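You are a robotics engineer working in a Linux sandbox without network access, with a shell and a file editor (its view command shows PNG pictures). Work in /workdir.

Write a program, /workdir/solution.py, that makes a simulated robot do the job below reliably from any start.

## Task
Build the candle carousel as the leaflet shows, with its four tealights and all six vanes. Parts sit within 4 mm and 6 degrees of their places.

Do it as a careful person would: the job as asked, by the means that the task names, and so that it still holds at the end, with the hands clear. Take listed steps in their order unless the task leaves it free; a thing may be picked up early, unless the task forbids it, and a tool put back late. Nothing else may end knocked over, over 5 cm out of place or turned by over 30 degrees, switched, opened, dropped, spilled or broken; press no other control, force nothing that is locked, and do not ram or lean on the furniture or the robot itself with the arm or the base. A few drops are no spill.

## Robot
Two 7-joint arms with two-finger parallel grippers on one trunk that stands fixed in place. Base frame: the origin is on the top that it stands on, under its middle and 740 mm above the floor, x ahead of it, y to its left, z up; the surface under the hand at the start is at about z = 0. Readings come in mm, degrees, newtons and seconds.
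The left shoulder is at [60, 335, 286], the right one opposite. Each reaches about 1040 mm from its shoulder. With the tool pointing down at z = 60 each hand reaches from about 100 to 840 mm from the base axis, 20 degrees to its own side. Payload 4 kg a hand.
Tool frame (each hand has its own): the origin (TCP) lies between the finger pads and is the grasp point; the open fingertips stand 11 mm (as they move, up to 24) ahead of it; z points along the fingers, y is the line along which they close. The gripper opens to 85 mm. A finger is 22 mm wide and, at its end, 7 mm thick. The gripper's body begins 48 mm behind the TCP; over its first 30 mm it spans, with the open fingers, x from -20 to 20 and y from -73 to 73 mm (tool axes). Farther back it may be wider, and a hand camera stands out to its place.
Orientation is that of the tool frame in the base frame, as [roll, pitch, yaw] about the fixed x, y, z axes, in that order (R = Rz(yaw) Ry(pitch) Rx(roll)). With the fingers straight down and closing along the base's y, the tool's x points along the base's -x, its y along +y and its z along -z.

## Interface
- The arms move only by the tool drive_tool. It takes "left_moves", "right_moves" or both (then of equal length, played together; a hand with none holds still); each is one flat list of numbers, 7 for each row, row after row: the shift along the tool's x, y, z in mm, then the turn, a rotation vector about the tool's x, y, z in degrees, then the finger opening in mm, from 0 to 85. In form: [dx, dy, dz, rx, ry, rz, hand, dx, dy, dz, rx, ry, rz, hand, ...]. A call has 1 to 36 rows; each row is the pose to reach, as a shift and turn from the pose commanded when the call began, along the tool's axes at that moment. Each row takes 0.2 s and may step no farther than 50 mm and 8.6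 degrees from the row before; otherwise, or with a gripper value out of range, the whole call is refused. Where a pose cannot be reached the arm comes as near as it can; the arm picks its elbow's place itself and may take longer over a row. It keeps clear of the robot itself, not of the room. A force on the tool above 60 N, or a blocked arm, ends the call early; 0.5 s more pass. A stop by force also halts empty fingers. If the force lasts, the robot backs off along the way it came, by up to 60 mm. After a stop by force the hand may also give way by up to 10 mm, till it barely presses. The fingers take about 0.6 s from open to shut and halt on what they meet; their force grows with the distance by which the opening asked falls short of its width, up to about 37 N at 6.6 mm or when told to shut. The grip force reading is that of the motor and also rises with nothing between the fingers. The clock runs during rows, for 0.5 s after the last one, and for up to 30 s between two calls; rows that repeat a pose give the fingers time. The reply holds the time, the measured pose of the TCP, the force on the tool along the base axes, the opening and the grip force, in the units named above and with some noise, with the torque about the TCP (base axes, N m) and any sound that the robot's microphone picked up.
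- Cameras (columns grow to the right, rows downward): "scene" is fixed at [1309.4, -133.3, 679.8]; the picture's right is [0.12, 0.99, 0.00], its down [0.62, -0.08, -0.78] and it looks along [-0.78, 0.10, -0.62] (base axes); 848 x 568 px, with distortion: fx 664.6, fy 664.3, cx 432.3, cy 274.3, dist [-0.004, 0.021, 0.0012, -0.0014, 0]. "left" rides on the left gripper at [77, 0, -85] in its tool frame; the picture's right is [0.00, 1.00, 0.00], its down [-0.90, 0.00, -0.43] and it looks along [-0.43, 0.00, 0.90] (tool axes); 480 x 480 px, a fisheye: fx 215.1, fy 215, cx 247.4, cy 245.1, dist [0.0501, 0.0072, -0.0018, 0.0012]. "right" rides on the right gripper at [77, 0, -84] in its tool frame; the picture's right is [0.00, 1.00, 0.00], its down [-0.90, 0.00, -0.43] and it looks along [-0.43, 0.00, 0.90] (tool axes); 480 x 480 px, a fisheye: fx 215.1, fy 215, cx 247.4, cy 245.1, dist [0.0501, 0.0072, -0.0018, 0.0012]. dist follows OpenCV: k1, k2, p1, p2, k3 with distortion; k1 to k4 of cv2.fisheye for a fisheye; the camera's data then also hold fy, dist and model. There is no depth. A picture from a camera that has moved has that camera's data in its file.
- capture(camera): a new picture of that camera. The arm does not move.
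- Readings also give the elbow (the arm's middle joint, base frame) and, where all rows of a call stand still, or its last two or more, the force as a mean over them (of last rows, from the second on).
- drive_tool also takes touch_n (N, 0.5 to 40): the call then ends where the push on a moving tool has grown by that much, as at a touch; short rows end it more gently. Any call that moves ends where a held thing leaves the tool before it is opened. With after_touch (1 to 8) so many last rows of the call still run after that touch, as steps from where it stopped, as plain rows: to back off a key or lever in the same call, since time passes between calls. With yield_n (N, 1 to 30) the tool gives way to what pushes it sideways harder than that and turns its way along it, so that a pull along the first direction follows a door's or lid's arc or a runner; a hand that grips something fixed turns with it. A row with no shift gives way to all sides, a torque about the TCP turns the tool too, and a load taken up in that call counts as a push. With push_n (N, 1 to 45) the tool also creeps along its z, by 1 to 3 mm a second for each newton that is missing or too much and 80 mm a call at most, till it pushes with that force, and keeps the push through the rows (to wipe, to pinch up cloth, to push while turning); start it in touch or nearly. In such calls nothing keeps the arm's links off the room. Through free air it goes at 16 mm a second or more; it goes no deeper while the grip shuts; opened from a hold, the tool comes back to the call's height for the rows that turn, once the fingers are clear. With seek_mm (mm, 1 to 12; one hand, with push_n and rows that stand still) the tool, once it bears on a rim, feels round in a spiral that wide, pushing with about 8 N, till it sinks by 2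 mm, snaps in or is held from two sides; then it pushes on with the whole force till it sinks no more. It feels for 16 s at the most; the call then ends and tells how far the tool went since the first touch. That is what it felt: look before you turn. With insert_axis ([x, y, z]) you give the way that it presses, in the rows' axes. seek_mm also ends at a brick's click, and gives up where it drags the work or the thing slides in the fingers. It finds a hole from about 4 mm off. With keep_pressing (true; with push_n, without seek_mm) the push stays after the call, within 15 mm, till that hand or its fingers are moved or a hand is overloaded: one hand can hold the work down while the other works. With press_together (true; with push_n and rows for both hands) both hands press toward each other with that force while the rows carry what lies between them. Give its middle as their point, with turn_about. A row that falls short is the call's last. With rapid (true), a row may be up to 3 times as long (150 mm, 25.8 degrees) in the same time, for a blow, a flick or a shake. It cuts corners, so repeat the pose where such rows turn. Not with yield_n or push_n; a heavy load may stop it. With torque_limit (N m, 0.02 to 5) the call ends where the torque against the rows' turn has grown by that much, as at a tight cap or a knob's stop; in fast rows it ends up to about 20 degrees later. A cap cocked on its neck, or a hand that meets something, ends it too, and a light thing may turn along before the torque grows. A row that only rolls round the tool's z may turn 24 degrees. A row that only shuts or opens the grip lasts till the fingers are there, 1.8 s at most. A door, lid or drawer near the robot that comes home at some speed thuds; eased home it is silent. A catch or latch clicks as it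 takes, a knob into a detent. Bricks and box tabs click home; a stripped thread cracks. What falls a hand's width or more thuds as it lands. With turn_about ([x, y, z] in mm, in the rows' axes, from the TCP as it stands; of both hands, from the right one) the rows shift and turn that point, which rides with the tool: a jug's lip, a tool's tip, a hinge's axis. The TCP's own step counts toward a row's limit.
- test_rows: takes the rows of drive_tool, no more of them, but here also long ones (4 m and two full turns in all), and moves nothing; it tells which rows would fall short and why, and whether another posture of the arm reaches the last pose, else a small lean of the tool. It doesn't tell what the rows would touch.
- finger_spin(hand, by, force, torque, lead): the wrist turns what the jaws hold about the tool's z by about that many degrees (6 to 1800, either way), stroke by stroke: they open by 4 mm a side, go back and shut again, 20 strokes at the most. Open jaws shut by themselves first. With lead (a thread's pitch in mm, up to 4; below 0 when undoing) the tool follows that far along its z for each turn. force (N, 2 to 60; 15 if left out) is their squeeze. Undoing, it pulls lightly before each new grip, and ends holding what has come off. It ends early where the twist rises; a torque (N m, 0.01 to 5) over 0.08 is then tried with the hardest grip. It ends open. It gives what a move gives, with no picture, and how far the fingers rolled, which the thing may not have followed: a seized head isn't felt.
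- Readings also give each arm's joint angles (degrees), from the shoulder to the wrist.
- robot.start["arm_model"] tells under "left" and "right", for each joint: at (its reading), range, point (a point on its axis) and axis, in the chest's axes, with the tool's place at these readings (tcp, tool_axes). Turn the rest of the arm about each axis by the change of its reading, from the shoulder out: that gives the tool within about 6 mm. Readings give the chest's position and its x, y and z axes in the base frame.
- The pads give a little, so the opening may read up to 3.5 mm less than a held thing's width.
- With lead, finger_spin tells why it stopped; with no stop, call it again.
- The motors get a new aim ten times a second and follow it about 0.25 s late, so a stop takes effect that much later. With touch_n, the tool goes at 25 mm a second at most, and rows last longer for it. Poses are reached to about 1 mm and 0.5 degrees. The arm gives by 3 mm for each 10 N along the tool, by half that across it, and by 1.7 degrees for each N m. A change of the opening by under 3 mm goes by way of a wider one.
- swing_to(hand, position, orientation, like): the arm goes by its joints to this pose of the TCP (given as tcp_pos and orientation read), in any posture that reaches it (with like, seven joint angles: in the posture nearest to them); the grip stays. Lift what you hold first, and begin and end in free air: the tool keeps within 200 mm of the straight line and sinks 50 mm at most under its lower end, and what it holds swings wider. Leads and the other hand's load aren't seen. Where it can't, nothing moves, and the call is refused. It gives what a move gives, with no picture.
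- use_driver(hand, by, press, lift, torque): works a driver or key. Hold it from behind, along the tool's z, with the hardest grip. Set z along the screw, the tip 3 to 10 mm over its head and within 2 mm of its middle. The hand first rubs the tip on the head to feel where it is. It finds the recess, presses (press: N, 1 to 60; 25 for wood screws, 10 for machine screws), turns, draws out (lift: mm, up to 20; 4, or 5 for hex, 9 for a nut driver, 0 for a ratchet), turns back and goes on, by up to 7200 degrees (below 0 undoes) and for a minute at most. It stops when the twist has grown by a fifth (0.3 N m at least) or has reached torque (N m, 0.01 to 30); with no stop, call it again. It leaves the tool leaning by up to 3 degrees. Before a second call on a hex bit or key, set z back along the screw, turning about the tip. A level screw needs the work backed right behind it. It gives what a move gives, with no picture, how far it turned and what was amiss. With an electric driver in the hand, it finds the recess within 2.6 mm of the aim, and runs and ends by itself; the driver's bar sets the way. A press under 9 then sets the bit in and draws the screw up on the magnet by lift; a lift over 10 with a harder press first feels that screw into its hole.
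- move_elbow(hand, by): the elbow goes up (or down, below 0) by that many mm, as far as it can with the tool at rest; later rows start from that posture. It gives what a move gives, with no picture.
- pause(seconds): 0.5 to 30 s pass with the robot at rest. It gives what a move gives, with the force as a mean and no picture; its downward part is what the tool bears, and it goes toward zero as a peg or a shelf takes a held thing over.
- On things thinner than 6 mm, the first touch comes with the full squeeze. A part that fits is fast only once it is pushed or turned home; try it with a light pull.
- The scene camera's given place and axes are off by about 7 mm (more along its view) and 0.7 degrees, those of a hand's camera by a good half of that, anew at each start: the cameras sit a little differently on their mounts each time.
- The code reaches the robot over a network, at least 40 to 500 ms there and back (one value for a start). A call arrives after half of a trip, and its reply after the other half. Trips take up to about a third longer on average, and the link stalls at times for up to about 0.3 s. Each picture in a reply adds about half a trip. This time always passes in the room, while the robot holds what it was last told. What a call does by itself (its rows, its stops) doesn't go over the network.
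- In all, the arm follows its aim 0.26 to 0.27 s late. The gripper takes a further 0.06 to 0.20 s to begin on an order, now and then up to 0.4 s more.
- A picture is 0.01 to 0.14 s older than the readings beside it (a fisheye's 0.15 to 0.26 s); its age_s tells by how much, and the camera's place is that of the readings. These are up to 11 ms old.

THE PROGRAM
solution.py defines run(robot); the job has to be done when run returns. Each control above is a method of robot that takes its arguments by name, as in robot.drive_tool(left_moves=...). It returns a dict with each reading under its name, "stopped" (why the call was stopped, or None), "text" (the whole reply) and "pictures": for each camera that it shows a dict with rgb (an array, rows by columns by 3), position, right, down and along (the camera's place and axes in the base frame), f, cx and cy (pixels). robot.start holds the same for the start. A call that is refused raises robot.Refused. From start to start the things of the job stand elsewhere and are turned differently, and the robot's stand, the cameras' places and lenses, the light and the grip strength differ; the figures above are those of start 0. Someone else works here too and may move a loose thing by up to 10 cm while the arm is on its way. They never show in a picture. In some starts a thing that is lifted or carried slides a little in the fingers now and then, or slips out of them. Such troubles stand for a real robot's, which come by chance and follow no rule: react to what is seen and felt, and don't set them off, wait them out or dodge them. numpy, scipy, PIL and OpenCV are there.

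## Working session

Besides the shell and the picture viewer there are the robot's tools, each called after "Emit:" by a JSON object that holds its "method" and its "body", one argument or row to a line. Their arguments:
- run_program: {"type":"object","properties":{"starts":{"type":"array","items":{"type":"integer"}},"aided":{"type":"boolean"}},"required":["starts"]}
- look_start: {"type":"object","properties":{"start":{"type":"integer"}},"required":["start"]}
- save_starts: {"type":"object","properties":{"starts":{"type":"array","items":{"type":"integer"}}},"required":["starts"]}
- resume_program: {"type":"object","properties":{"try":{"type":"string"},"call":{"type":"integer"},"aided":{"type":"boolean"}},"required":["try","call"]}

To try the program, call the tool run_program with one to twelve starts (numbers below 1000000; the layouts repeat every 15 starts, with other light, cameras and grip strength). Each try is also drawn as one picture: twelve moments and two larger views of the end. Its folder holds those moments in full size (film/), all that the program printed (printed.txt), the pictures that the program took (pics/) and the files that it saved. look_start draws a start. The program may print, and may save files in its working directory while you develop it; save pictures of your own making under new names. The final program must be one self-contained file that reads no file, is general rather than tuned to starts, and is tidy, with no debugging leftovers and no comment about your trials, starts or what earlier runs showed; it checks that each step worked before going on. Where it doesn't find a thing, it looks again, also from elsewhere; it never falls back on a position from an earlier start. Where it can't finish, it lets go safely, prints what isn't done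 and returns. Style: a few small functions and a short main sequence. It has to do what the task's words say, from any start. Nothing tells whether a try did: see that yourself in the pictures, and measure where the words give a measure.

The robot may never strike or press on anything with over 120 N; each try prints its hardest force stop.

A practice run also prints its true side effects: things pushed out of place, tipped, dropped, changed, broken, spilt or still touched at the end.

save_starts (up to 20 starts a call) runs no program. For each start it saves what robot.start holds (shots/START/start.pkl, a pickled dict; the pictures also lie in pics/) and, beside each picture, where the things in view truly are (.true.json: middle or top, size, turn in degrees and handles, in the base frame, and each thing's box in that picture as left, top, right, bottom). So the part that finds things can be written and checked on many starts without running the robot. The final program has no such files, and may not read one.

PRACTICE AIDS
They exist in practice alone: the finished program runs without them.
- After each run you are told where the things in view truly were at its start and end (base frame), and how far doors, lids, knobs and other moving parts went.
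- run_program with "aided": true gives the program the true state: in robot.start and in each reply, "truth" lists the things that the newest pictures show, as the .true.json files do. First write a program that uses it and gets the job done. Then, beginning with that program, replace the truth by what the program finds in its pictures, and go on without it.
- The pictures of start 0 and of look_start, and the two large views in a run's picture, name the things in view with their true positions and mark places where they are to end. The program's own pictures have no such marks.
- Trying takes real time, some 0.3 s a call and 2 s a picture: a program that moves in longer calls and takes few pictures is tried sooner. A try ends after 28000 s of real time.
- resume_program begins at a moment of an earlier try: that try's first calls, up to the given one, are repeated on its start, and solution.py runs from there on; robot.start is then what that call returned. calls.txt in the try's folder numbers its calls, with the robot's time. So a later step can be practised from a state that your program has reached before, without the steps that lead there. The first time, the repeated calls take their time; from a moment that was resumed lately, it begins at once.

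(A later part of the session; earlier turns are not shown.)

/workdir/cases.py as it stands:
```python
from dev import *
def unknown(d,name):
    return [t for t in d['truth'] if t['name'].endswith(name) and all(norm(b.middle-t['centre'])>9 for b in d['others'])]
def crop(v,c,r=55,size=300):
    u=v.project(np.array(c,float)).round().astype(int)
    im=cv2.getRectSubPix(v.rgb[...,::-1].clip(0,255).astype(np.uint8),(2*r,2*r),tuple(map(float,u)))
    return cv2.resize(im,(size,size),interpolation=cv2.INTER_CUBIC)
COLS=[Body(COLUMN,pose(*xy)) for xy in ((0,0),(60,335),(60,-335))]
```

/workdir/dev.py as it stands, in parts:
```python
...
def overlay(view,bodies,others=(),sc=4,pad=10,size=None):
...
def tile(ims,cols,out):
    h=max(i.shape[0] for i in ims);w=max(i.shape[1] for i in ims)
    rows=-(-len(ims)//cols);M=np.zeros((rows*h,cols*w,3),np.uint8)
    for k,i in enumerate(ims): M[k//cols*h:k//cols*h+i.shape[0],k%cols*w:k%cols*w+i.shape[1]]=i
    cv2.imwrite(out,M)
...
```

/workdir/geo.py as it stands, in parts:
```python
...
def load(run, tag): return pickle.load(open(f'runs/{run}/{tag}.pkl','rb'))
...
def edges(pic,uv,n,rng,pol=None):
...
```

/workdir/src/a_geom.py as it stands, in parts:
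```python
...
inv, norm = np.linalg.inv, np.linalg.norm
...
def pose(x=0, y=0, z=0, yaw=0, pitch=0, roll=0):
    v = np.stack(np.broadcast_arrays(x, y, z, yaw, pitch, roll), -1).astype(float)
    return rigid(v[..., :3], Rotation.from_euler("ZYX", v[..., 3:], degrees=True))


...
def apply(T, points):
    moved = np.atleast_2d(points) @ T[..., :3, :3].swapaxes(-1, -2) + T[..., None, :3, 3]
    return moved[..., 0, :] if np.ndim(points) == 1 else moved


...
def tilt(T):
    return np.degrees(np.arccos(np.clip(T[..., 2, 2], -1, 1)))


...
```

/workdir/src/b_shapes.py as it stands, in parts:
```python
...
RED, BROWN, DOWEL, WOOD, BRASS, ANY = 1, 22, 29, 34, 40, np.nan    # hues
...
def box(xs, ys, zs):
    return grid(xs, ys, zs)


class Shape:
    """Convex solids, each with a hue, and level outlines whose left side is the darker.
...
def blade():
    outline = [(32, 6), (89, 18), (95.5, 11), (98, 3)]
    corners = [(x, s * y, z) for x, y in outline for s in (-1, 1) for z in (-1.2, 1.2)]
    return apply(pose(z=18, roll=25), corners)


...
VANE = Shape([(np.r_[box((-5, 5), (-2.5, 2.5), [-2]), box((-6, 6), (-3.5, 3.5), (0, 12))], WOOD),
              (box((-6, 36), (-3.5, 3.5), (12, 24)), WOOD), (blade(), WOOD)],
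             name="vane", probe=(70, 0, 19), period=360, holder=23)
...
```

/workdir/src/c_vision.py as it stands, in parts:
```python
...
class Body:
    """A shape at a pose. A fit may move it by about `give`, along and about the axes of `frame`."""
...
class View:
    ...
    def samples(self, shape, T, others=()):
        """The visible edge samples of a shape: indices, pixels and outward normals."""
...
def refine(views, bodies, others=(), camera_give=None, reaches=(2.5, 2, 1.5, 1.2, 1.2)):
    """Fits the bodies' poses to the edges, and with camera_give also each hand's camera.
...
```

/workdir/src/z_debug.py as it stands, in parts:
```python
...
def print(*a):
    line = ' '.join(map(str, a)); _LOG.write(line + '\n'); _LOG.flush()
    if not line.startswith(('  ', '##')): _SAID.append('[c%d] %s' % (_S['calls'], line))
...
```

```bash
cd /workdir && for s in 100 101 105 107; do echo == $s; grep -v "^  \|way refused\|^## found\|^## plan\|^## sight\|^## short\|^## pressed\|^## pre-grasp\|^## released\|^## scan\|^## calib\|^## seek cpu\|^## base" runs/019_start$s/log.txt | sed -E 's/ +/ /g; s/\[ /[/g; s/CHECKPOINT call ([0-9]+):.* ([a-z]+)$/CK\1 \2/' | cut -c1-200 | uniq -c | head -70; done
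```

```text
== 100
      1 ## CHECKPOINT call 58: 
      1 the tealight is not where it was
      1 ## locate [n11] | tealight (745.6 -140.1 9.5 | 0.0 -1.3 3.1) s0.94 TRUE d[-1.4 -0.5 -0.5] y130 t0 UNKNOWN tealight[744. -141. 17.] y130 t0
      1 ## locate [n12] | tealight (745.3 -140.5 10.0 | -0.0 -1.8 0.2) s0.81 TRUE d[-1.1 -0.5 -1. ] y130 t0 UNKNOWN 
      1 ## DROP tealight at (745.4 -140.0 54.8 | 30.4 -1.5 0.3)
      1 the tealight slipped out of the fingers
      1 ## locate [n14] | tealight (745.9 -139.0 9.9 | -0.0 -2.9 0.7) s0.95 TRUE d[-1.5 -0.9 -0.9] y145 t0 UNKNOWN tealight[744. -140. 17.] y145 t0
      1 ## locate [n15] | tealight (745.8 -139.3 11.3 | -0.2 -6.5 2.5) s0.80 TRUE d[-0.9 -0.3 -2.2] y145 t0 UNKNOWN 
      1 ## CK148 tealight
      1 ## CK174 tealight
      1 ## CK204 tealight
      1 ## CK231 tealight
      1 ## CK270 post
      1 ## CK302 post
      1 ## CK330 spindle
      1 ## CK383 bridge
      1 ## CK408 hub
      1 ## CK441 vane
      1 ## DROP vane at (490.0 -5.3 238.1 | -20.7 -0.1 0.1)
      1 the vane slipped out of the fingers
      1 ## locate [n49] | vane (543.2 -72.5 28.7 | 67.1 3.2 151.7) s0.77 TRUE d[-1.2 -1. -5.4] y67 t132 | vane (695.9 -90.1 7.9 | -142.1 3.4 6.3) s0.56 TRUE d[-93.3 83.7 -7.4] y67 t132 UNKNOWN vane[565. -34. 
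      1 ## locate [n50] | vane (543.2 -72.7 25.5 | 66.9 2.2 150.1) s0.78 TRUE d[-1.7 -0.8 -3.2] y67 t132 UNKNOWN 
      1 the fingers missed the vane
      1 ## locate [n52] | vane (533.2 -70.2 14.1 | 58.1 -6.0 124.8) s0.77 TRUE d[0.7 0.1 -1.9] y59 t132 UNKNOWN 
      1 the right hand finds no way
      1 the fingers missed the vane
      1 ## locate [n54] | vane (533.1 -70.2 13.7 | 58.2 -5.3 123.9) s0.78 TRUE d[0.7 0.1 -1.2] y59 t132 UNKNOWN 
      8 the vane lies where the hands cannot take it
      1 SKIPPED a vane could not be fitted
      1 ## CK543 vane
      1 ## DROP vane at (547.3 -45.1 135.8 | -29.9 7.6 0.3)
      1 the vane slipped out of the fingers
      1 ## locate [n56] | vane (572.8 -67.2 2.6 | -64.4 -6.9 -83.7) s0.82 TRUE d[0.5 0. 1.6] y-64 t90 | vane (540.5 -72.9 28.7 | 59.0 3.3 153.0) s0.74 TRUE d[-1.6 1. -5.2] y59 t132 UNKNOWN vane[567. -36. 10.]
      1 ## locate [n57] | vane (572.1 -67.1 3.0 | -64.5 -8.3 -85.6) s0.86 TRUE d[1.3 -0.2 0.4] y-64 t90 UNKNOWN vane[567. -36. 10.] y59 t132
      1 ## locate [n59] | vane (606.4 6.9 2.2 | -39.2 1.7 -32.5) s0.77 TRUE d[0.6 1.2 -4.2] y-38 t36 UNKNOWN vane[566. -37. 10.] y62 t132 vane[647. -16. 7.] y-38 t36
      1 the fingers missed the vane
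      1 ## locate [n61] | vane (601.6 5.8 -10.9 | -43.8 -8.9 -40.1) s0.77 TRUE d[2.2 -1. 1.5] y-42 t36 UNKNOWN vane[566. -37. 10.] y62 t132
      1 the vane is not where it was
      1 ## locate [n63] | vane (538.0 -72.9 20.2 | 61.9 1.6 145.0) s0.79 TRUE d[0.3 -1.1 1.2] y62 t132 | vane (617.9 16.5 35.6 | -42.4 10.9 152.4) s0.76 TRUE d[-4.9 -3.2 -9.2] y-42 t36 UNKNOWN vane[566. -37. 
      1 ## locate [n64] | vane (540.8 -73.2 27.4 | 61.9 4.5 150.4) s0.78 TRUE d[-1.3 -0.7 -3.1] y62 t132 UNKNOWN vane[641. -20. 7.] y-42 t36
      1 the fingers missed the vane
      1 ## locate [n66] | vane (521.6 -62.2 27.8 | 58.7 4.5 145.6) s0.80 TRUE d[-0.9 -0.7 -4.1] y59 t132 UNKNOWN vane[550. -28. 10.] y59 t132 vane[641. -20. 7.] y-42 t36
      1 the fingers met something beside the vane
      1 ## locate [n68] | vane (521.9 -62.6 29.9 | 58.8 5.2 147.9) s0.82 TRUE d[-0.7 -0.4 -5.3] y59 t132 UNKNOWN vane[641. -20. 7.] y-42 t36
      1 the fingers met something beside the vane
      1 ## locate [n70] | vane (522.7 -63.0 32.1 | 59.1 5.6 150.2) s0.82 TRUE d[-0.9 -0.3 -7. ] y59 t132 UNKNOWN vane[641. -20. 7.] y-42 t36
      1 the fingers met something beside the vane
      1 ## locate [n72] | vane (522.8 -62.8 31.8 | 59.0 6.5 150.9) s0.78 TRUE d[-0.9 -0.3 -6. ] y59 t132 UNKNOWN vane[641. -20. 7.] y-42 t36
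      1 the fingers met something beside the vane
      1 ## locate [n74] | vane (521.9 -63.4 25.2 | 58.7 1.7 149.1) s0.81 TRUE d[-1. -0.4 -3.3] y59 t132 UNKNOWN vane[641. -20. 7.] y-42 t36
      1 the fingers met something beside the vane
      1 ## locate [n76] | vane (521.7 -63.3 29.2 | 59.0 3.6 148.0) s0.83 TRUE d[-0.6 -0.1 -5.9] y59 t132 UNKNOWN vane[641. -20. 7.] y-42 t36
      1 the fingers met something beside the vane
      1 ## locate [n78] | vane (522.0 -63.6 27.8 | 59.1 3.1 149.2) s0.84 TRUE d[-0.7 -0.1 -4.7] y59 t132 UNKNOWN vane[641. -20. 7.] y-42 t36
      1 the fingers met something beside the vane
      1 SKIPPED a vane could not be fitted
      1 ## CK841 vane
      1 ## CK877 vane
      1 ## DROP vane at (663.0 -271.5 67.7 | -55.7 11.2 0.3)
      1 the vane slipped out of the fingers
      1 ## locate [n84] | vane (708.4 -235.4 -3.2 | -106.1 -5.5 -31.8) s0.84 TRUE d[-2.2 -0.7 10.4] y-103 t42 | vane (728.1 -238.8 41.7 | -104.7 2.0 133.4) s0.65 TRUE d[-7.8 -0.3 -9.7] y-103 t42 UNKNOWN vane[
      1 ## locate [n85] | vane (717.0 -244.4 -22.4 | -108.4 -18.0 -2.2) s0.67 TRUE d[-4.8 1.5 18.5] y-103 t42 UNKNOWN vane[550. -28. 10.] y59 t132 vane[641. -20. 7.] y-42 t36 vane[700. -281. 22.] y-103 t42
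      1 the vane is not where it was
      1 ## locate [n87] | vane (717.7 -236.9 -3.6 | -106.7 -4.1 -2.2) s0.74 TRUE d[-5.2 -0.8 10.1] y-103 t42 UNKNOWN vane[550. -28. 10.] y59 t132 vane[641. -20. 7.] y-42 t36 vane[700. -281. 22.] y-103 t42
      1 ## locate [n88] | vane (721.0 -246.1 54.5 | -102.9 17.6 147.3) s0.78 TRUE d[-5.5 3.3 -8.7] y-103 t42 UNKNOWN vane[550. -28. 10.] y59 t132 vane[641. -20. 7.] y-42 t36 vane[700. -281. 22.] y-103 t42
      1 the right hand was held up on its way
      9 the right hand finds no way
      1 SKIPPED a vane could not be fitted
      1 Traceback (most recent call last):
      1 _pickle.PicklingError: Can't pickle <class '<run_path>.Body'>: import of module '<run_path>' failed
== 101
      1 ## CHECKPOINT call 56: 
      1 ## CK95 tealight
      1 ## CK126 tealight
      1 ## CK150 tealight
      1 ## DROP tealight at (588.5 -228.5 54.1 | 31.7 -0.1 0.1)
      1 the tealight slipped out of the fingers
      1 ## locate [n20] | tealight (588.1 -236.4 7.3 | -0.1 -5.7 2.0) s0.92 TRUE d[-0.3 -0.3 1.8] y147 t0 UNKNOWN tealight[587. -237. 17.] y147 t0
      1 ## locate [n21] | tealight (587.1 -237.4 22.2 | 178.5 4.4 -179.3) s0.72 TRUE d[-0.8 0.5 2.8] y147 t0 UNKNOWN 
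      1 ## locate [n23] UNKNOWN 
      1 ## locate [n24] UNKNOWN 
      1 a tealight is not to be found
      1 ## locate [n25] UNKNOWN tealight[684. -30. 19.] y-138 t90
      1 ## locate [n26] | tealight (688.0 -36.4 17.9 | -121.2 85.6 108.4) s0.54 TRUE d[1.1 0.4 1.3] y-138 t90 UNKNOWN tealight[684. -30. 19.] y-138 t90
      1 ## locate [n27] UNKNOWN 
      1 ## locate [n28] UNKNOWN 
      1 ASSISTED tealight
      1 ## locate [n29] UNKNOWN tealight[684. -30. 19.] y-138 t90
      1 ## locate [n30] UNKNOWN tealight[684. -30. 19.] y-138 t90
      1 a tealight is not to be found
      1 ## locate [n31] | tealight (535.6 53.4 31.7 | -178.5 -4.6 174.3) s0.65 TRUE d[49. -81.1 4.2] y-171 t0 UNKNOWN tealight[684. -30. 19.] y-138 t90
      1 ## locate [n32] | tealight (533.3 53.3 34.2 | 176.9 -4.7 175.7) s0.69 TRUE d[51.3 -81. 1.7] y-171 t0 UNKNOWN tealight[684. -30. 19.] y-138 t90
      1 the fingers missed the tealight
      1 ## locate [n34] | tealight (536.0 65.0 34.1 | 175.3 4.4 -178.8) s0.70 TRUE d[51.4 -80.7 1.8] y-172 t0 UNKNOWN base[513. -6. 21.] y122 t0 tealight[438. 5. 28.] y144 t0 tealight[489. -77. 28.] y-67 t0 t
      1 the fingers missed the tealight
      1 ## locate [n36] | tealight (539.6 64.9 33.6 | -179.9 4.2 177.0) s0.71 TRUE d[50.8 -84.3 2.3] y-173 t0 UNKNOWN base[515. -6. 21.] y121 t0 tealight[441. 6. 28.] y142 t0 tealight[490. -77. 28.] y-68 t0 t
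      1 the tealight is not where it was
      1 ## locate [n38] | tealight (539.9 64.9 35.7 | -179.9 0.9 -179.6) s0.82 TRUE d[51. -83.8 0.3] y-173 t0 UNKNOWN base[515. -6. 21.] y121 t0 tealight[441. 6. 28.] y142 t0 tealight[490. -77. 28.] y-68 t0 t
      1 ## locate [n39] | tealight (540.3 65.6 34.4 | 176.7 -2.6 -172.3) s0.72 TRUE d[51.1 -83.5 1.4] y-173 t0 UNKNOWN base[515. -6. 21.] y121 t0 tealight[441. 6. 28.] y142 t0 tealight[490. -77. 28.] y-68 t0 
      1 the fingers missed the tealight
      1 ## locate [n41] | tealight (533.8 60.8 34.6 | 179.0 1.6 173.7) s0.75 TRUE d[53. -82.7 1.3] y-171 t0 UNKNOWN tealight[684. -30. 19.] y-138 t90
      1 the fingers missed the tealight
      1 ## locate [n43] | tealight (543.8 54.5 34.1 | -180.0 6.8 179.8) s0.71 TRUE d[45.2 -86.5 1.8] y-177 t0 UNKNOWN tealight[443. 3. 28.] y138 t0 tealight[684. -30. 19.] y-138 t90
      1 the fingers missed the tealight
      1 ## locate [n45] | tealight (547.9 54.8 34.5 | 174.6 -2.7 173.5) s0.70 TRUE d[44.4 -86.7 1.4] y-178 t0 UNKNOWN base[518. -13. 21.] y116 t0 tealight[445. 5. 28.] y137 t0 tealight[592. -31. 28.] y-178 t0
      1 the fingers missed the tealight
      1 ## locate [n47] | tealight (544.3 56.7 34.8 | 179.3 5.0 173.7) s0.74 TRUE d[46. -85.5 1. ] y-176 t0 UNKNOWN tealight[442. 3. 28.] y139 t0 tealight[684. -30. 19.] y-138 t90
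      1 the fingers missed the tealight
      1 SKIPPED a tealight could not be fitted
      1 ## CK446 tealight
      1 ## CK479 post
      1 ## CK511 post
      1 ## CK539 spindle
      1 ## CK578 bridge
      1 ## DROP hub at (473.8 104.5 209.9 | 151.2 -0.0 0.3)
      1 the hub slipped out of the fingers
      1 ## locate [n63] | hub (470.3 107.8 11.6 | 24.6 -0.2 -21.8) s0.92 TRUE d[-0.7 1.4 2. ] y-155 t23 UNKNOWN tealight[684. -30. 19.] y-138 t90 hub[466. 117. 35.] y-155 t23
      1 ## locate [n64] | hub (470.5 107.6 13.3 | 24.4 -0.5 -22.4) s0.92 TRUE d[-0.6 1.5 0.4] y-155 t23 UNKNOWN tealight[684. -30. 19.] y-138 t90
      1 the hub slipped out of the fingers
      1 ## locate [n66] | hub (474.1 102.9 15.7 | 27.2 1.0 -24.8) s0.89 TRUE d[0. 1.3 -0.6] y-153 t27 UNKNOWN tealight[684. -30. 19.] y-138 t90 hub[470. 113. 36.] y-153 t27
      1 ## locate [n67] UNKNOWN tealight[684. -30. 19.] y-138 t90
      1 ## locate [n68] | hub (474.3 104.1 14.5 | 27.8 0.0 -21.0) s0.79 TRUE d[-0.5 1.6 0. ] y-153 t27 UNKNOWN tealight[684. -30. 19.] y-138 t90
      1 ## CK685 hub
      1 ## CK719 vane
      1 ## DROP vane at (611.7 -84.0 145.0 | -110.3 0.5 0.0)
      1 the vane slipped out of the fingers
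      1 ## locate [n76] | vane (392.2 -182.7 -4.1 | -52.2 -15.0 -22.9) s0.56 TRUE d[223.5 77.5 -11.7] y-169 t36 | vane (688.1 -116.1 2.2 | -169.0 3.1 -48.8) s0.53 TRUE d[0.7 -1. -0.8] y-169 t36 UNKNOWN vane[6
      4 the right hand was held up on its way
      1 ## locate [n77] UNKNOWN vane[645. -135. 7.] y-169 t36 tealight[684. -30. 19.] y-138 t90
      1 ## locate [n78] UNKNOWN tealight[684. -30. 19.] y-138 t90
      1 ## locate [n79] UNKNOWN tealight[684. -30. 19.] y-138 t90
      1 ## locate [n80] | vane (686.8 -116.6 3.0 | -168.3 0.3 -46.0) s0.55 TRUE d[1.5 -0.5 -4.3] y-169 t36 | vane (386.1 -181.8 -10.0 | -49.1 -17.4 -21.6) s0.54 TRUE d[229. 74.5 -7.6] y-169 t36 UNKNOWN vane[6
      1 ## locate [n81] UNKNOWN tealight[684. -30. 19.] y-138 t90
      1 ## locate [n82] UNKNOWN tealight[684. -30. 19.] y-138 t90
      1 ## locate [n83] UNKNOWN vane[645. -135. 7.] y-169 t36 tealight[684. -30. 19.] y-138 t90
      1 ## locate [n84] UNKNOWN vane[645. -135. 7.] y-169 t36 tealight[684. -30. 19.] y-138 t90
      1 ASSISTED vane
      1 ## locate [n85] | vane (690.1 -119.8 4.2 | -169.5 10.2 -33.0) s0.66 TRUE d[-0. -0. 0.8] y-169 t36 UNKNOWN vane[645. -135. 7.] y-169 t36 tealight[684. -30. 19.] y-138 t90
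      1 the fingers met something beside the vane
      1 ## locate [n87] UNKNOWN tealight[684. -30. 19.] y-138 t90
      1 ## locate [n88] UNKNOWN tealight[684. -30. 19.] y-138 t90
== 105
      1 ## CHECKPOINT call 57: 
      1 ## CK79 tealight
      1 ## DROP tealight at (600.2 -149.7 54.0 | 116.2 -0.1 -0.0)
      1 the tealight slipped out of the fingers
      1 ## locate [n14] | tealight (598.1 -153.2 -0.2 | 0.0 -0.9 -0.5) s0.90 TRUE d[-0. -0.9 0.2] y-109 t0 | tealight (497.6 -59.3 35.2 | -175.9 -4.0 176.5) s0.77 TRUE d[-82. 58.9 0.7] y-161 t0 UNKNOWN tealig
      1 ## locate [n15] | tealight (597.4 -153.8 -0.0 | 0.0 1.6 0.8) s0.78 TRUE d[0.4 -0.1 0.1] y-109 t0 UNKNOWN 
      1 ## CK136 tealight
      1 ## CK160 tealight
      1 ## CK187 tealight
      1 ## CK217 post
      1 ## CK244 post
      1 ## CK272 spindle
      1 ## DROP bridge at (433.7 63.1 210.1 | 116.2 0.0 -0.0)
      1 the bridge slipped out of the fingers
      1 ## locate [n35] | bridge (326.1 106.4 10.4 | 147.7 0.8 -1.2) s0.96 TRUE d[-0. 0.6 -1.4] y148 t180 UNKNOWN bridge[326. 107. 15.] y148 t180
      1 ## locate [n36] | bridge (325.1 106.1 8.9 | 147.6 0.2 1.9) s0.97 TRUE d[0.8 0.8 0.1] y148 t180 UNKNOWN 
      1 ## CK413 bridge
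      1 ## CK437 hub
      1 ## DROP vane at (533.0 -68.9 193.3 | -171.8 1.0 1.3)
      1 the vane slipped out of the fingers
      1 ## locate [n48] | vane (539.4 -86.6 3.4 | -124.9 2.0 -31.0) s0.72 TRUE d[2. -1.7 -5.3] y-123 t36 | vane (308.5 -134.2 11.1 | -49.0 2.5 -21.5) s0.68 TRUE d[177.7 36.3 -13.5] y-123 t36 UNKNOWN vane[520.
      1 ## locate [n49] | vane (539.6 -86.2 -5.0 | -123.6 -0.3 -33.2) s0.75 TRUE d[0.2 -1.8 1.5] y-123 t36 UNKNOWN 
      1 the vane does not go in
      1 ## locate [n55] | vane (503.0 -190.1 5.6 | 2.4 10.6 -33.2) s0.79 TRUE d[0.2 0.4 -0.2] y2 t36 UNKNOWN 
      1 ## CK658 vane
      1 ## DROP vane at (592.5 -67.2 201.3 | -146.3 9.0 0.2)
      1 the vane slipped out of the fingers
      1 ## locate [n61] | vane (638.2 -196.2 8.4 | -136.2 2.2 7.0) s0.63 TRUE d[-11.7 134.3 -11.8] y155 t36 | vane (660.2 -164.9 9.8 | -135.6 4.4 6.3) s0.59 TRUE d[-33.8 103.7 -11.4] y155 t36 UNKNOWN vane[592
      1 ## locate [n62] UNKNOWN vane[592. -93. 7.] y155 t36
      1 ## locate [n63] UNKNOWN vane[592. -93. 7.] y155 t36
      1 ## locate [n64] UNKNOWN vane[592. -93. 7.] y155 t36
      1 ## locate [n65] UNKNOWN vane[592. -93. 7.] y155 t36
      1 ## locate [n66] | vane (356.7 -177.2 -1.5 | -42.4 -8.8 -24.5) s0.69 TRUE d[199.6 110. -9.6] y155 t36 | vane (703.8 -102.9 8.5 | -133.3 5.4 4.3) s0.61 TRUE d[-78.9 43.4 -9.4] y155 t36 UNKNOWN vane[592.
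      4 the right hand was held up on its way
      1 ## locate [n67] UNKNOWN vane[592. -93. 7.] y155 t36
      1 ## locate [n68] UNKNOWN vane[592. -93. 7.] y155 t36
      1 ## locate [n69] UNKNOWN vane[592. -93. 7.] y155 t36
      1 ASSISTED vane
      1 ## locate [n70] | vane (625.5 -120.9 32.9 | 154.6 10.0 152.3) s0.66 TRUE d[3.3 4.1 -7.2] y155 t36 UNKNOWN vane[592. -93. 7.] y155 t36
     11 the right hand met something on its way down
      1 SKIPPED a vane could not be fitted
      1 Traceback (most recent call last):
      1 _pickle.PicklingError: Can't pickle <class '<run_path>.Body'>: import of module '<run_path>' failed
      1 
== 107
      1 ## CHECKPOINT call 59: 
      1 ## CK85 tealight
      1 ## CK110 tealight
      1 ## CK139 tealight
      1 ## CK165 tealight
      1 ## CK196 post
      1 ## CK223 post
      1 ## DROP spindle at (352.9 167.9 54.8 | -93.4 -1.1 5.3)
      1 the spindle slipped out of the fingers
      1 ## locate [n29] | spindle (341.1 160.1 8.9 | -168.5 29.8 4.0) s0.82 TRUE d[-0.7 1.4 1.5] y67 t30 UNKNOWN spindle[298. 159. 84.] y67 t30
      1 ## locate [n30] | spindle (341.0 160.0 9.0 | 176.6 29.9 -3.3) s0.84 TRUE d[-0.6 1.3 1.4] y67 t30 UNKNOWN 
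      1 ## CK286 spindle
      1 ## CK324 bridge
      1 ## CK351 hub
      1 ## CK377 vane
      1 ## DROP vane at (695.8 -218.1 66.9 | -95.2 14.1 -0.1)
      1 the vane slipped out of the fingers
      1 ## locate [n45] UNKNOWN vane[695. -254. 26.] y-45 t64
      1 ## locate [n46] | vane (510.1 -153.0 6.9 | 11.6 0.2 6.0) s0.64 TRUE d[139.5 -109. 7.1] y-45 t64 | vane (591.5 -71.0 -5.1 | -104.5 -16.9 -19.0) s0.52 TRUE d[109.8 -142.6 6.6] y-45 t64 UNKNOWN vane[695.
      1 ## locate [n47] UNKNOWN vane[695. -254. 26.] y-45 t64
      1 ## locate [n48] UNKNOWN vane[695. -254. 26.] y-45 t64
      1 ## locate [n49] UNKNOWN vane[695. -254. 26.] y-45 t64
      1 ## locate [n50] UNKNOWN vane[695. -254. 26.] y-45 t64
      1 ASSISTED vane
      1 ## locate [n51] UNKNOWN vane[695. -254. 26.] y-45 t64
      1 ## locate [n52] UNKNOWN vane[695. -254. 26.] y-45 t64
      1 Traceback (most recent call last):
      1 _pickle.PicklingError: Can't pickle <class '<run_path>.Body'>: import of module '<run_path>' failed
      1 
```

```bash
cd /workdir && cat > t2.py <<'E'
from cases import *
def stable(shape,solids):
    vol=[];com=[]
    for c in solids:
        h=ConvexHull(c);m=c.mean(0);tet=c[h.simplices]-m;v=abs(np.linalg.det(tet))/6
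        vol.append(v.sum());com.append(m+(v[:,None]*tet.sum(1)/4).sum(0)/v.sum())
    com=np.average(com,0,vol);P=np.vstack(solids);h=ConvexHull(P);print('com',com,vol)
    for eq,s in zip(h.equations,h.simplices):
        n=eq[:3];q=com-(com@n+eq[3])*n;a,b,c=P[s]
        w=np.linalg.lstsq(np.c_[b-a,c-a],q-a,rcond=None)[0];w=np.r_[w,1-w.sum()]
        if w.min()>-.05:
            up=-n;pitch=np.degrees(-np.arcsin(up[0]));roll=np.degrees(np.arctan2(up[1],up[2]));T=pose(pitch=pitch,roll=roll);z=-apply(T,P)[:,2].min()
            Q=apply(T,P)
            print('pitch %.1f roll %.1f tilt %.1f z0 %.1f mid z %.1f aabb z %.1f com z %.1f'%(pitch,roll,tilt(T),z,apply(T,shape.middle)[2]+z,np.ptp(Q[:,2])/2,apply(T,com)[2]+z),w.round(2),P[s].round().tolist())
stable(VANE,[np.r_[box((-5, 5), (-2.5, 2.5), [-2]), box((-6, 6), (-3.5, 3.5), (0, 12))],box((-6, 36), (-3.5, 3.5), (12, 24)),blade()])
import re,collections
C=collections.Counter()
for f in glob.glob('runs/*/log.txt'):
    S=set()
    for l in open(f):
        if 'UNKNOWN' in l:
            for m in re.finditer(r'([a-z]+)\[ *(-?\d+)\. +(-?\d+)\. +(-?\d+)\.\] y(-?\d+) t(\d+)',l[l.index('UNKNOWN'):]): S.add((m[1],int(m[4]),int(m[6]),round(int(m[2])/40),round(int(m[3])/40)))
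    C.update(s[:3] for s in S)
for n in ('vane','tealight','post','spindle','bridge','hub'): print(n,[(k[1:],v) for k,v in sorted(C.items()) if k[0]==n])
E
python3 t2.py; grep -h vane shots/0/pics/*scene*.true.json | head -c 900
```

```text
com [37.33  0.   16.28] [np.float64(1140.6666666666658), np.float64(3527.9999999999986), np.float64(3819.6000000000013)]
pitch -8.0 roll 90.0 tilt 90.0 z0 4.3 mid z 10.7 aabb z 16.7 com z 9.5 [0.44 0.09 0.47] [[-6.0, -4.0, 24.0], [89.0, -17.0, 11.0], [-6.0, -4.0, 0.0]]
pitch 9.5 roll -33.9 tilt 35.1 z0 3.8 mid z 6.3 aabb z 13.2 com z 11.0 [0.62 0.08 0.3 ] [[96.0, 10.0, 22.0], [5.0, 2.0, -2.0], [89.0, 17.0, 25.0]]
pitch 10.6 roll -28.4 tilt 30.1 z0 3.8 mid z 6.0 aabb z 13.7 com z 11.0 [0.33 0.62 0.05] [[98.0, 3.0, 18.0], [96.0, 10.0, 22.0], [5.0, 2.0, -2.0]]
pitch -8.0 roll -90.0 tilt 90.0 z0 4.3 mid z 10.7 aabb z 16.7 com z 9.5 [0.23 0.44 0.33] [[-6.0, 4.0, 0.0], [-6.0, 4.0, 24.0], [89.0, 17.0, 25.0]]
pitch 5.2 roll 153.4 tilt 152.9 z0 26.2 mid z 11.1 aabb z 14.8 com z 8.3 [0.   0.03 0.97] [[36.0, -4.0, 24.0], [98.0, -3.0, 18.0], [96.0, -10.0, 14.0]]
pitch 4.7 roll 150.6 tilt 150.3 z0 25.5 mid z 11.1 aabb z 14.4 com z 8.3 [-0.01  0.05  0.96] [[36.0, -4.0, 24.0], [96.0, -10.0, 14.0], [89.0, -17.0, 11.0]]
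pitch -0.0 roll 136.8 tilt 136.8 z0 19.9 mid z 10.9 aabb z 11.5 com z 8.0 [0.16 0.15 0.69] [[36.0, -4.0, 24.0], [-6.0, -4.0, 24.0], [89.0, -17.0, 11.0]]
pitch 5.3 roll 155.0 tilt 154.5 z0 26.4 mid z 11.1 aabb z 14.9 com z 8.3 [ 0.04 -0.    0.97] [[36.0, -4.0, 24.0], [98.0, -3.0, 18.0], [98.0, 2.0, 20.0]]
pitch 5.2 roll 156.6 tilt 156.1 z0 26.6 mid z 11.2 aabb z 14.9 com z 8.3 [0.   0.03 0.97] [[36.0, -4.0, 24.0], [96.0, 9.0, 24.0], [98.0, 2.0, 20.0]]
pitch 4.6 roll 159.3 tilt 158.8 z0 26.5 mid z 11.4 aabb z 14.8 com z 8.3 [0.02 0.02 0.96] [[36.0, -4.0, 24.0], [96.0, 9.0, 24.0], [89.0, 16.0, 27.0]]
pitch -0.0 roll 172.1 tilt 172.1 z0 24.3 mid z 12.1 aabb z 13.3 com z 8.1 [0.12 0.12 0.75] [[36.0, -4.0, 24.0], [89.0, 16.0, 27.0], [-6.0, -4.0, 24.0]]
pitch -90.0 roll 180.0 tilt 90.0 z0 6.0 mid z 52.0 aabb z 52.0 com z 43.3 [0.18 0.5  0.32] [[-6.0, 4.0, 0.0], [-6.0, 4.0, 24.0], [-6.0, -4.0, 24.0]]
vane [((7, 36), 4), ((10, 132), 1), ((11, 32), 1), ((11, 90), 1), ((11, 115), 1), ((12, 28), 1), ((19, 87), 1), ((22, 4), 5), ((22, 42), 1), ((26, 64), 1), ((30, 132), 1), ((192, 3), 4), ((192, 4), 6)]
tealight [((8, 0), 4), ((17, 0), 7), ((19, 90), 1), ((28, 0), 5)]
post [((16, 90), 1), ((32, 77), 1), ((72, 0), 1), ((81, 0), 2)]
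spindle [((73, 43), 1), ((84, 30), 4)]
bridge [((6, 0), 1), ((15, 180), 1), ((18, 9), 1), ((35, 78), 1)]
hub [((23, 0), 1), ((28, 10), 1), ((35, 23), 1), ((36, 27), 1)]
{"time_s": 0.0, "things": [{"name": "carousel base", "centre": [489.0, 20.0, 21.0], "size": [210.0, 210.0, 42.0], "yaw": 144.0, "tilt": 0, "foot_top_z": [0.0, 42.0], "box": [397, 230, 531, 322]}, {"name": "carousel vane", "centre": [827.0, -200.0, 22.0], "size": [104.0, 32.0, 29.0], "yaw": -36.0, "tilt": 4, "foot_top_z": [4.0, 40.0], "box": [289, 424, 351, 500]}, {"name": "carousel vane", "centre": [800.0, -238.0, 22.0], "size": [104.0, 32.0, 29.0], "yaw": -36.0, "tilt": 4, "foot_top_z": [4.0, 40.0], "box": [258, 410, 319, 483]}, {"name": "carousel vane", "centre": [773.0, -275.0, 22.0], "size": [104.0, 32.0, 29.0], "yaw": -36.0, "tilt": 4, "foot_top_z": [4.0, 40.0], "box": [227, 396, 290, 467]}, {"name": "carousel vane", "centre": [747.0, -312.0, 22.0], "size": [104.0, 32.0, 29.0], "yaw": -36.0, "tilt": 3, "foot_top_z": [4.0, 39.0], "box": [197, 383, 261, 451]}, {"name": "carousel vane"
```

```bash
cd /workdir && cat > t3.py <<'E'
from cases import *
ims=[]
for run,n,c in (('019_start101',76,(645,-135,7)),('019_start105',61,(592,-93,7)),('019_start105',70,(592,-93,7)),('019_start107',45,(695,-254,26)),('019_start107',51,(695,-254,26)),('019_start100',49,(565,-34,10)),('019_start101',26,(684,-30,19)),('019_start101',29,(684,-30,19))):
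    d=load(run,n)
    r=[crop(v,c,60 if norm(v.eye-c)>250 else 90,240) for v in d['views']][:3]
    ims+=r+[np.zeros((240,240,3),np.uint8)]*(3-len(r))
tile(ims,6,'v/a.png')
E
python3 t3.py
```

```text
(no output)
```

View /workdir/v/a.png

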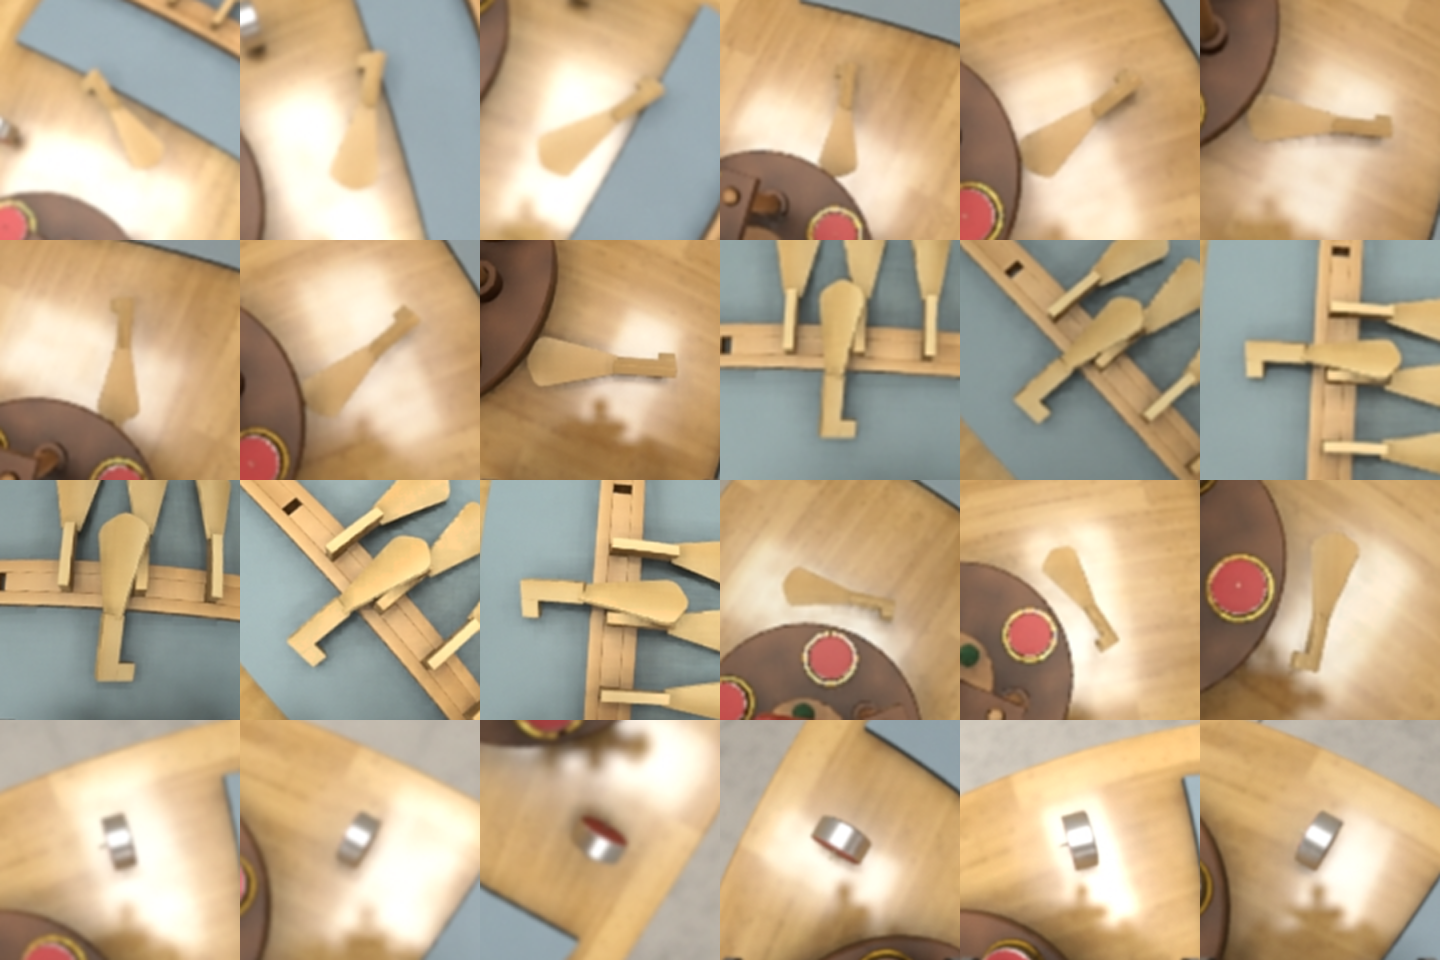

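```bash
cd /workdir && cat > t4.py <<'E'
from cases import *
import re
D=[]
for run in ('018_start108','018_start114','019_start100'):
    L=[int(m[1]) for m in re.finditer(r'## (?:pre-grasp|sight) \[n(\d+)\] \| vane',open('runs/%s/log.txt'%run).read())][:4]
    D+=[load(run,n) for n in L]
for run,n in (('019_start100',50),('019_start100',57),('019_start105',55),('019_start100',59)):
    D.append(load(run,n))
def mk(r=25,outline=((32,6),(89,18),(95.5,11),(98,3)),z=18,t=1.2,xa=36):
    c=[(x,s*y,zz) for x,y in outline for s in (-1,1) for zz in (-t,t)]
    return Shape([(np.r_[box((-5, 5), (-2.5, 2.5), [-2]), box((-6, 6), (-3.5, 3.5), (0, 12))], WOOD),(box((-6, xa), (-3.5, 3.5), (12, 24)), WOOD), (apply(pose(z=z, roll=r), c), WOOD)],name="vane", probe=(70, 0, 19), period=360, holder=23)
def ev(S):
    out=[];rm=[]
    for d in D:
        b=Body(S,d['bodies'][0].T,(2,2,2,3,3,3),pose(*d['bodies'][0].middle));o=d['others']+d['bodies'][1:]
        refine(d['views'],[b],o);out.append(b.support)
        e=[]
        for v in d['views']:
            i,uv,n=v.samples(S,b.T,o)
            if len(i): m,q=v.edges(S,i,uv,n,1.5);e+=list(np.minimum(abs(m[q>.3]),1)**2)
        rm.append(np.mean(e)**.5)
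    return '%.3f rms %.3f'%(np.mean(out),np.mean(rm))
for r in (25,28,31):
    for w in (17,18): print(r,w,ev(mk(r,((32,6),(89,w),(95.5,11),(98,3)))))
for o in (((32,6),(86,17.5),(95.5,11),(98,3)),((32,6),(84,17),(94,13),(98,5)),((32,6),(88,17.5),(96,10),(98,0.5)),((32,7),(89,17.5),(95.5,11),(98,3)),((36,7),(89,17.5),(95.5,11),(98,3)),((32,5),(89,17.5),(95.5,11),(98,3))): print(o,ev(mk(28,o)))
d=D[-3];tile([overlay(v,d['bodies'][:1],d['others'],size=480) for v in d['views']]+[overlay(v,D[1]['bodies'][:1],D[1]['others'],size=480) for v in D[1]['views']]+[overlay(v,D[0]['bodies'][:1],D[0]['others'],size=480) for v in D[0]['views']],3,'v/a.png')
E
python3 t4.py
```

```text
25 17 0.777 rms 0.518
25 18 0.789 rms 0.502
28 17 0.772 rms 0.513
28 18 0.791 rms 0.498
31 17 0.764 rms 0.515
31 18 0.782 rms 0.503
((32, 6), (86, 17.5), (95.5, 11), (98, 3)) 0.787 rms 0.508
((32, 6), (84, 17), (94, 13), (98, 5)) 0.784 rms 0.509
((32, 6), (88, 17.5), (96, 10), (98, 0.5)) 0.790 rms 0.501
((32, 7), (89, 17.5), (95.5, 11), (98, 3)) 0.774 rms 0.528
((36, 7), (89, 17.5), (95.5, 11), (98, 3)) 0.794 rms 0.503
((32, 5), (89, 17.5), (95.5, 11), (98, 3)) 0.757 rms 0.537
```

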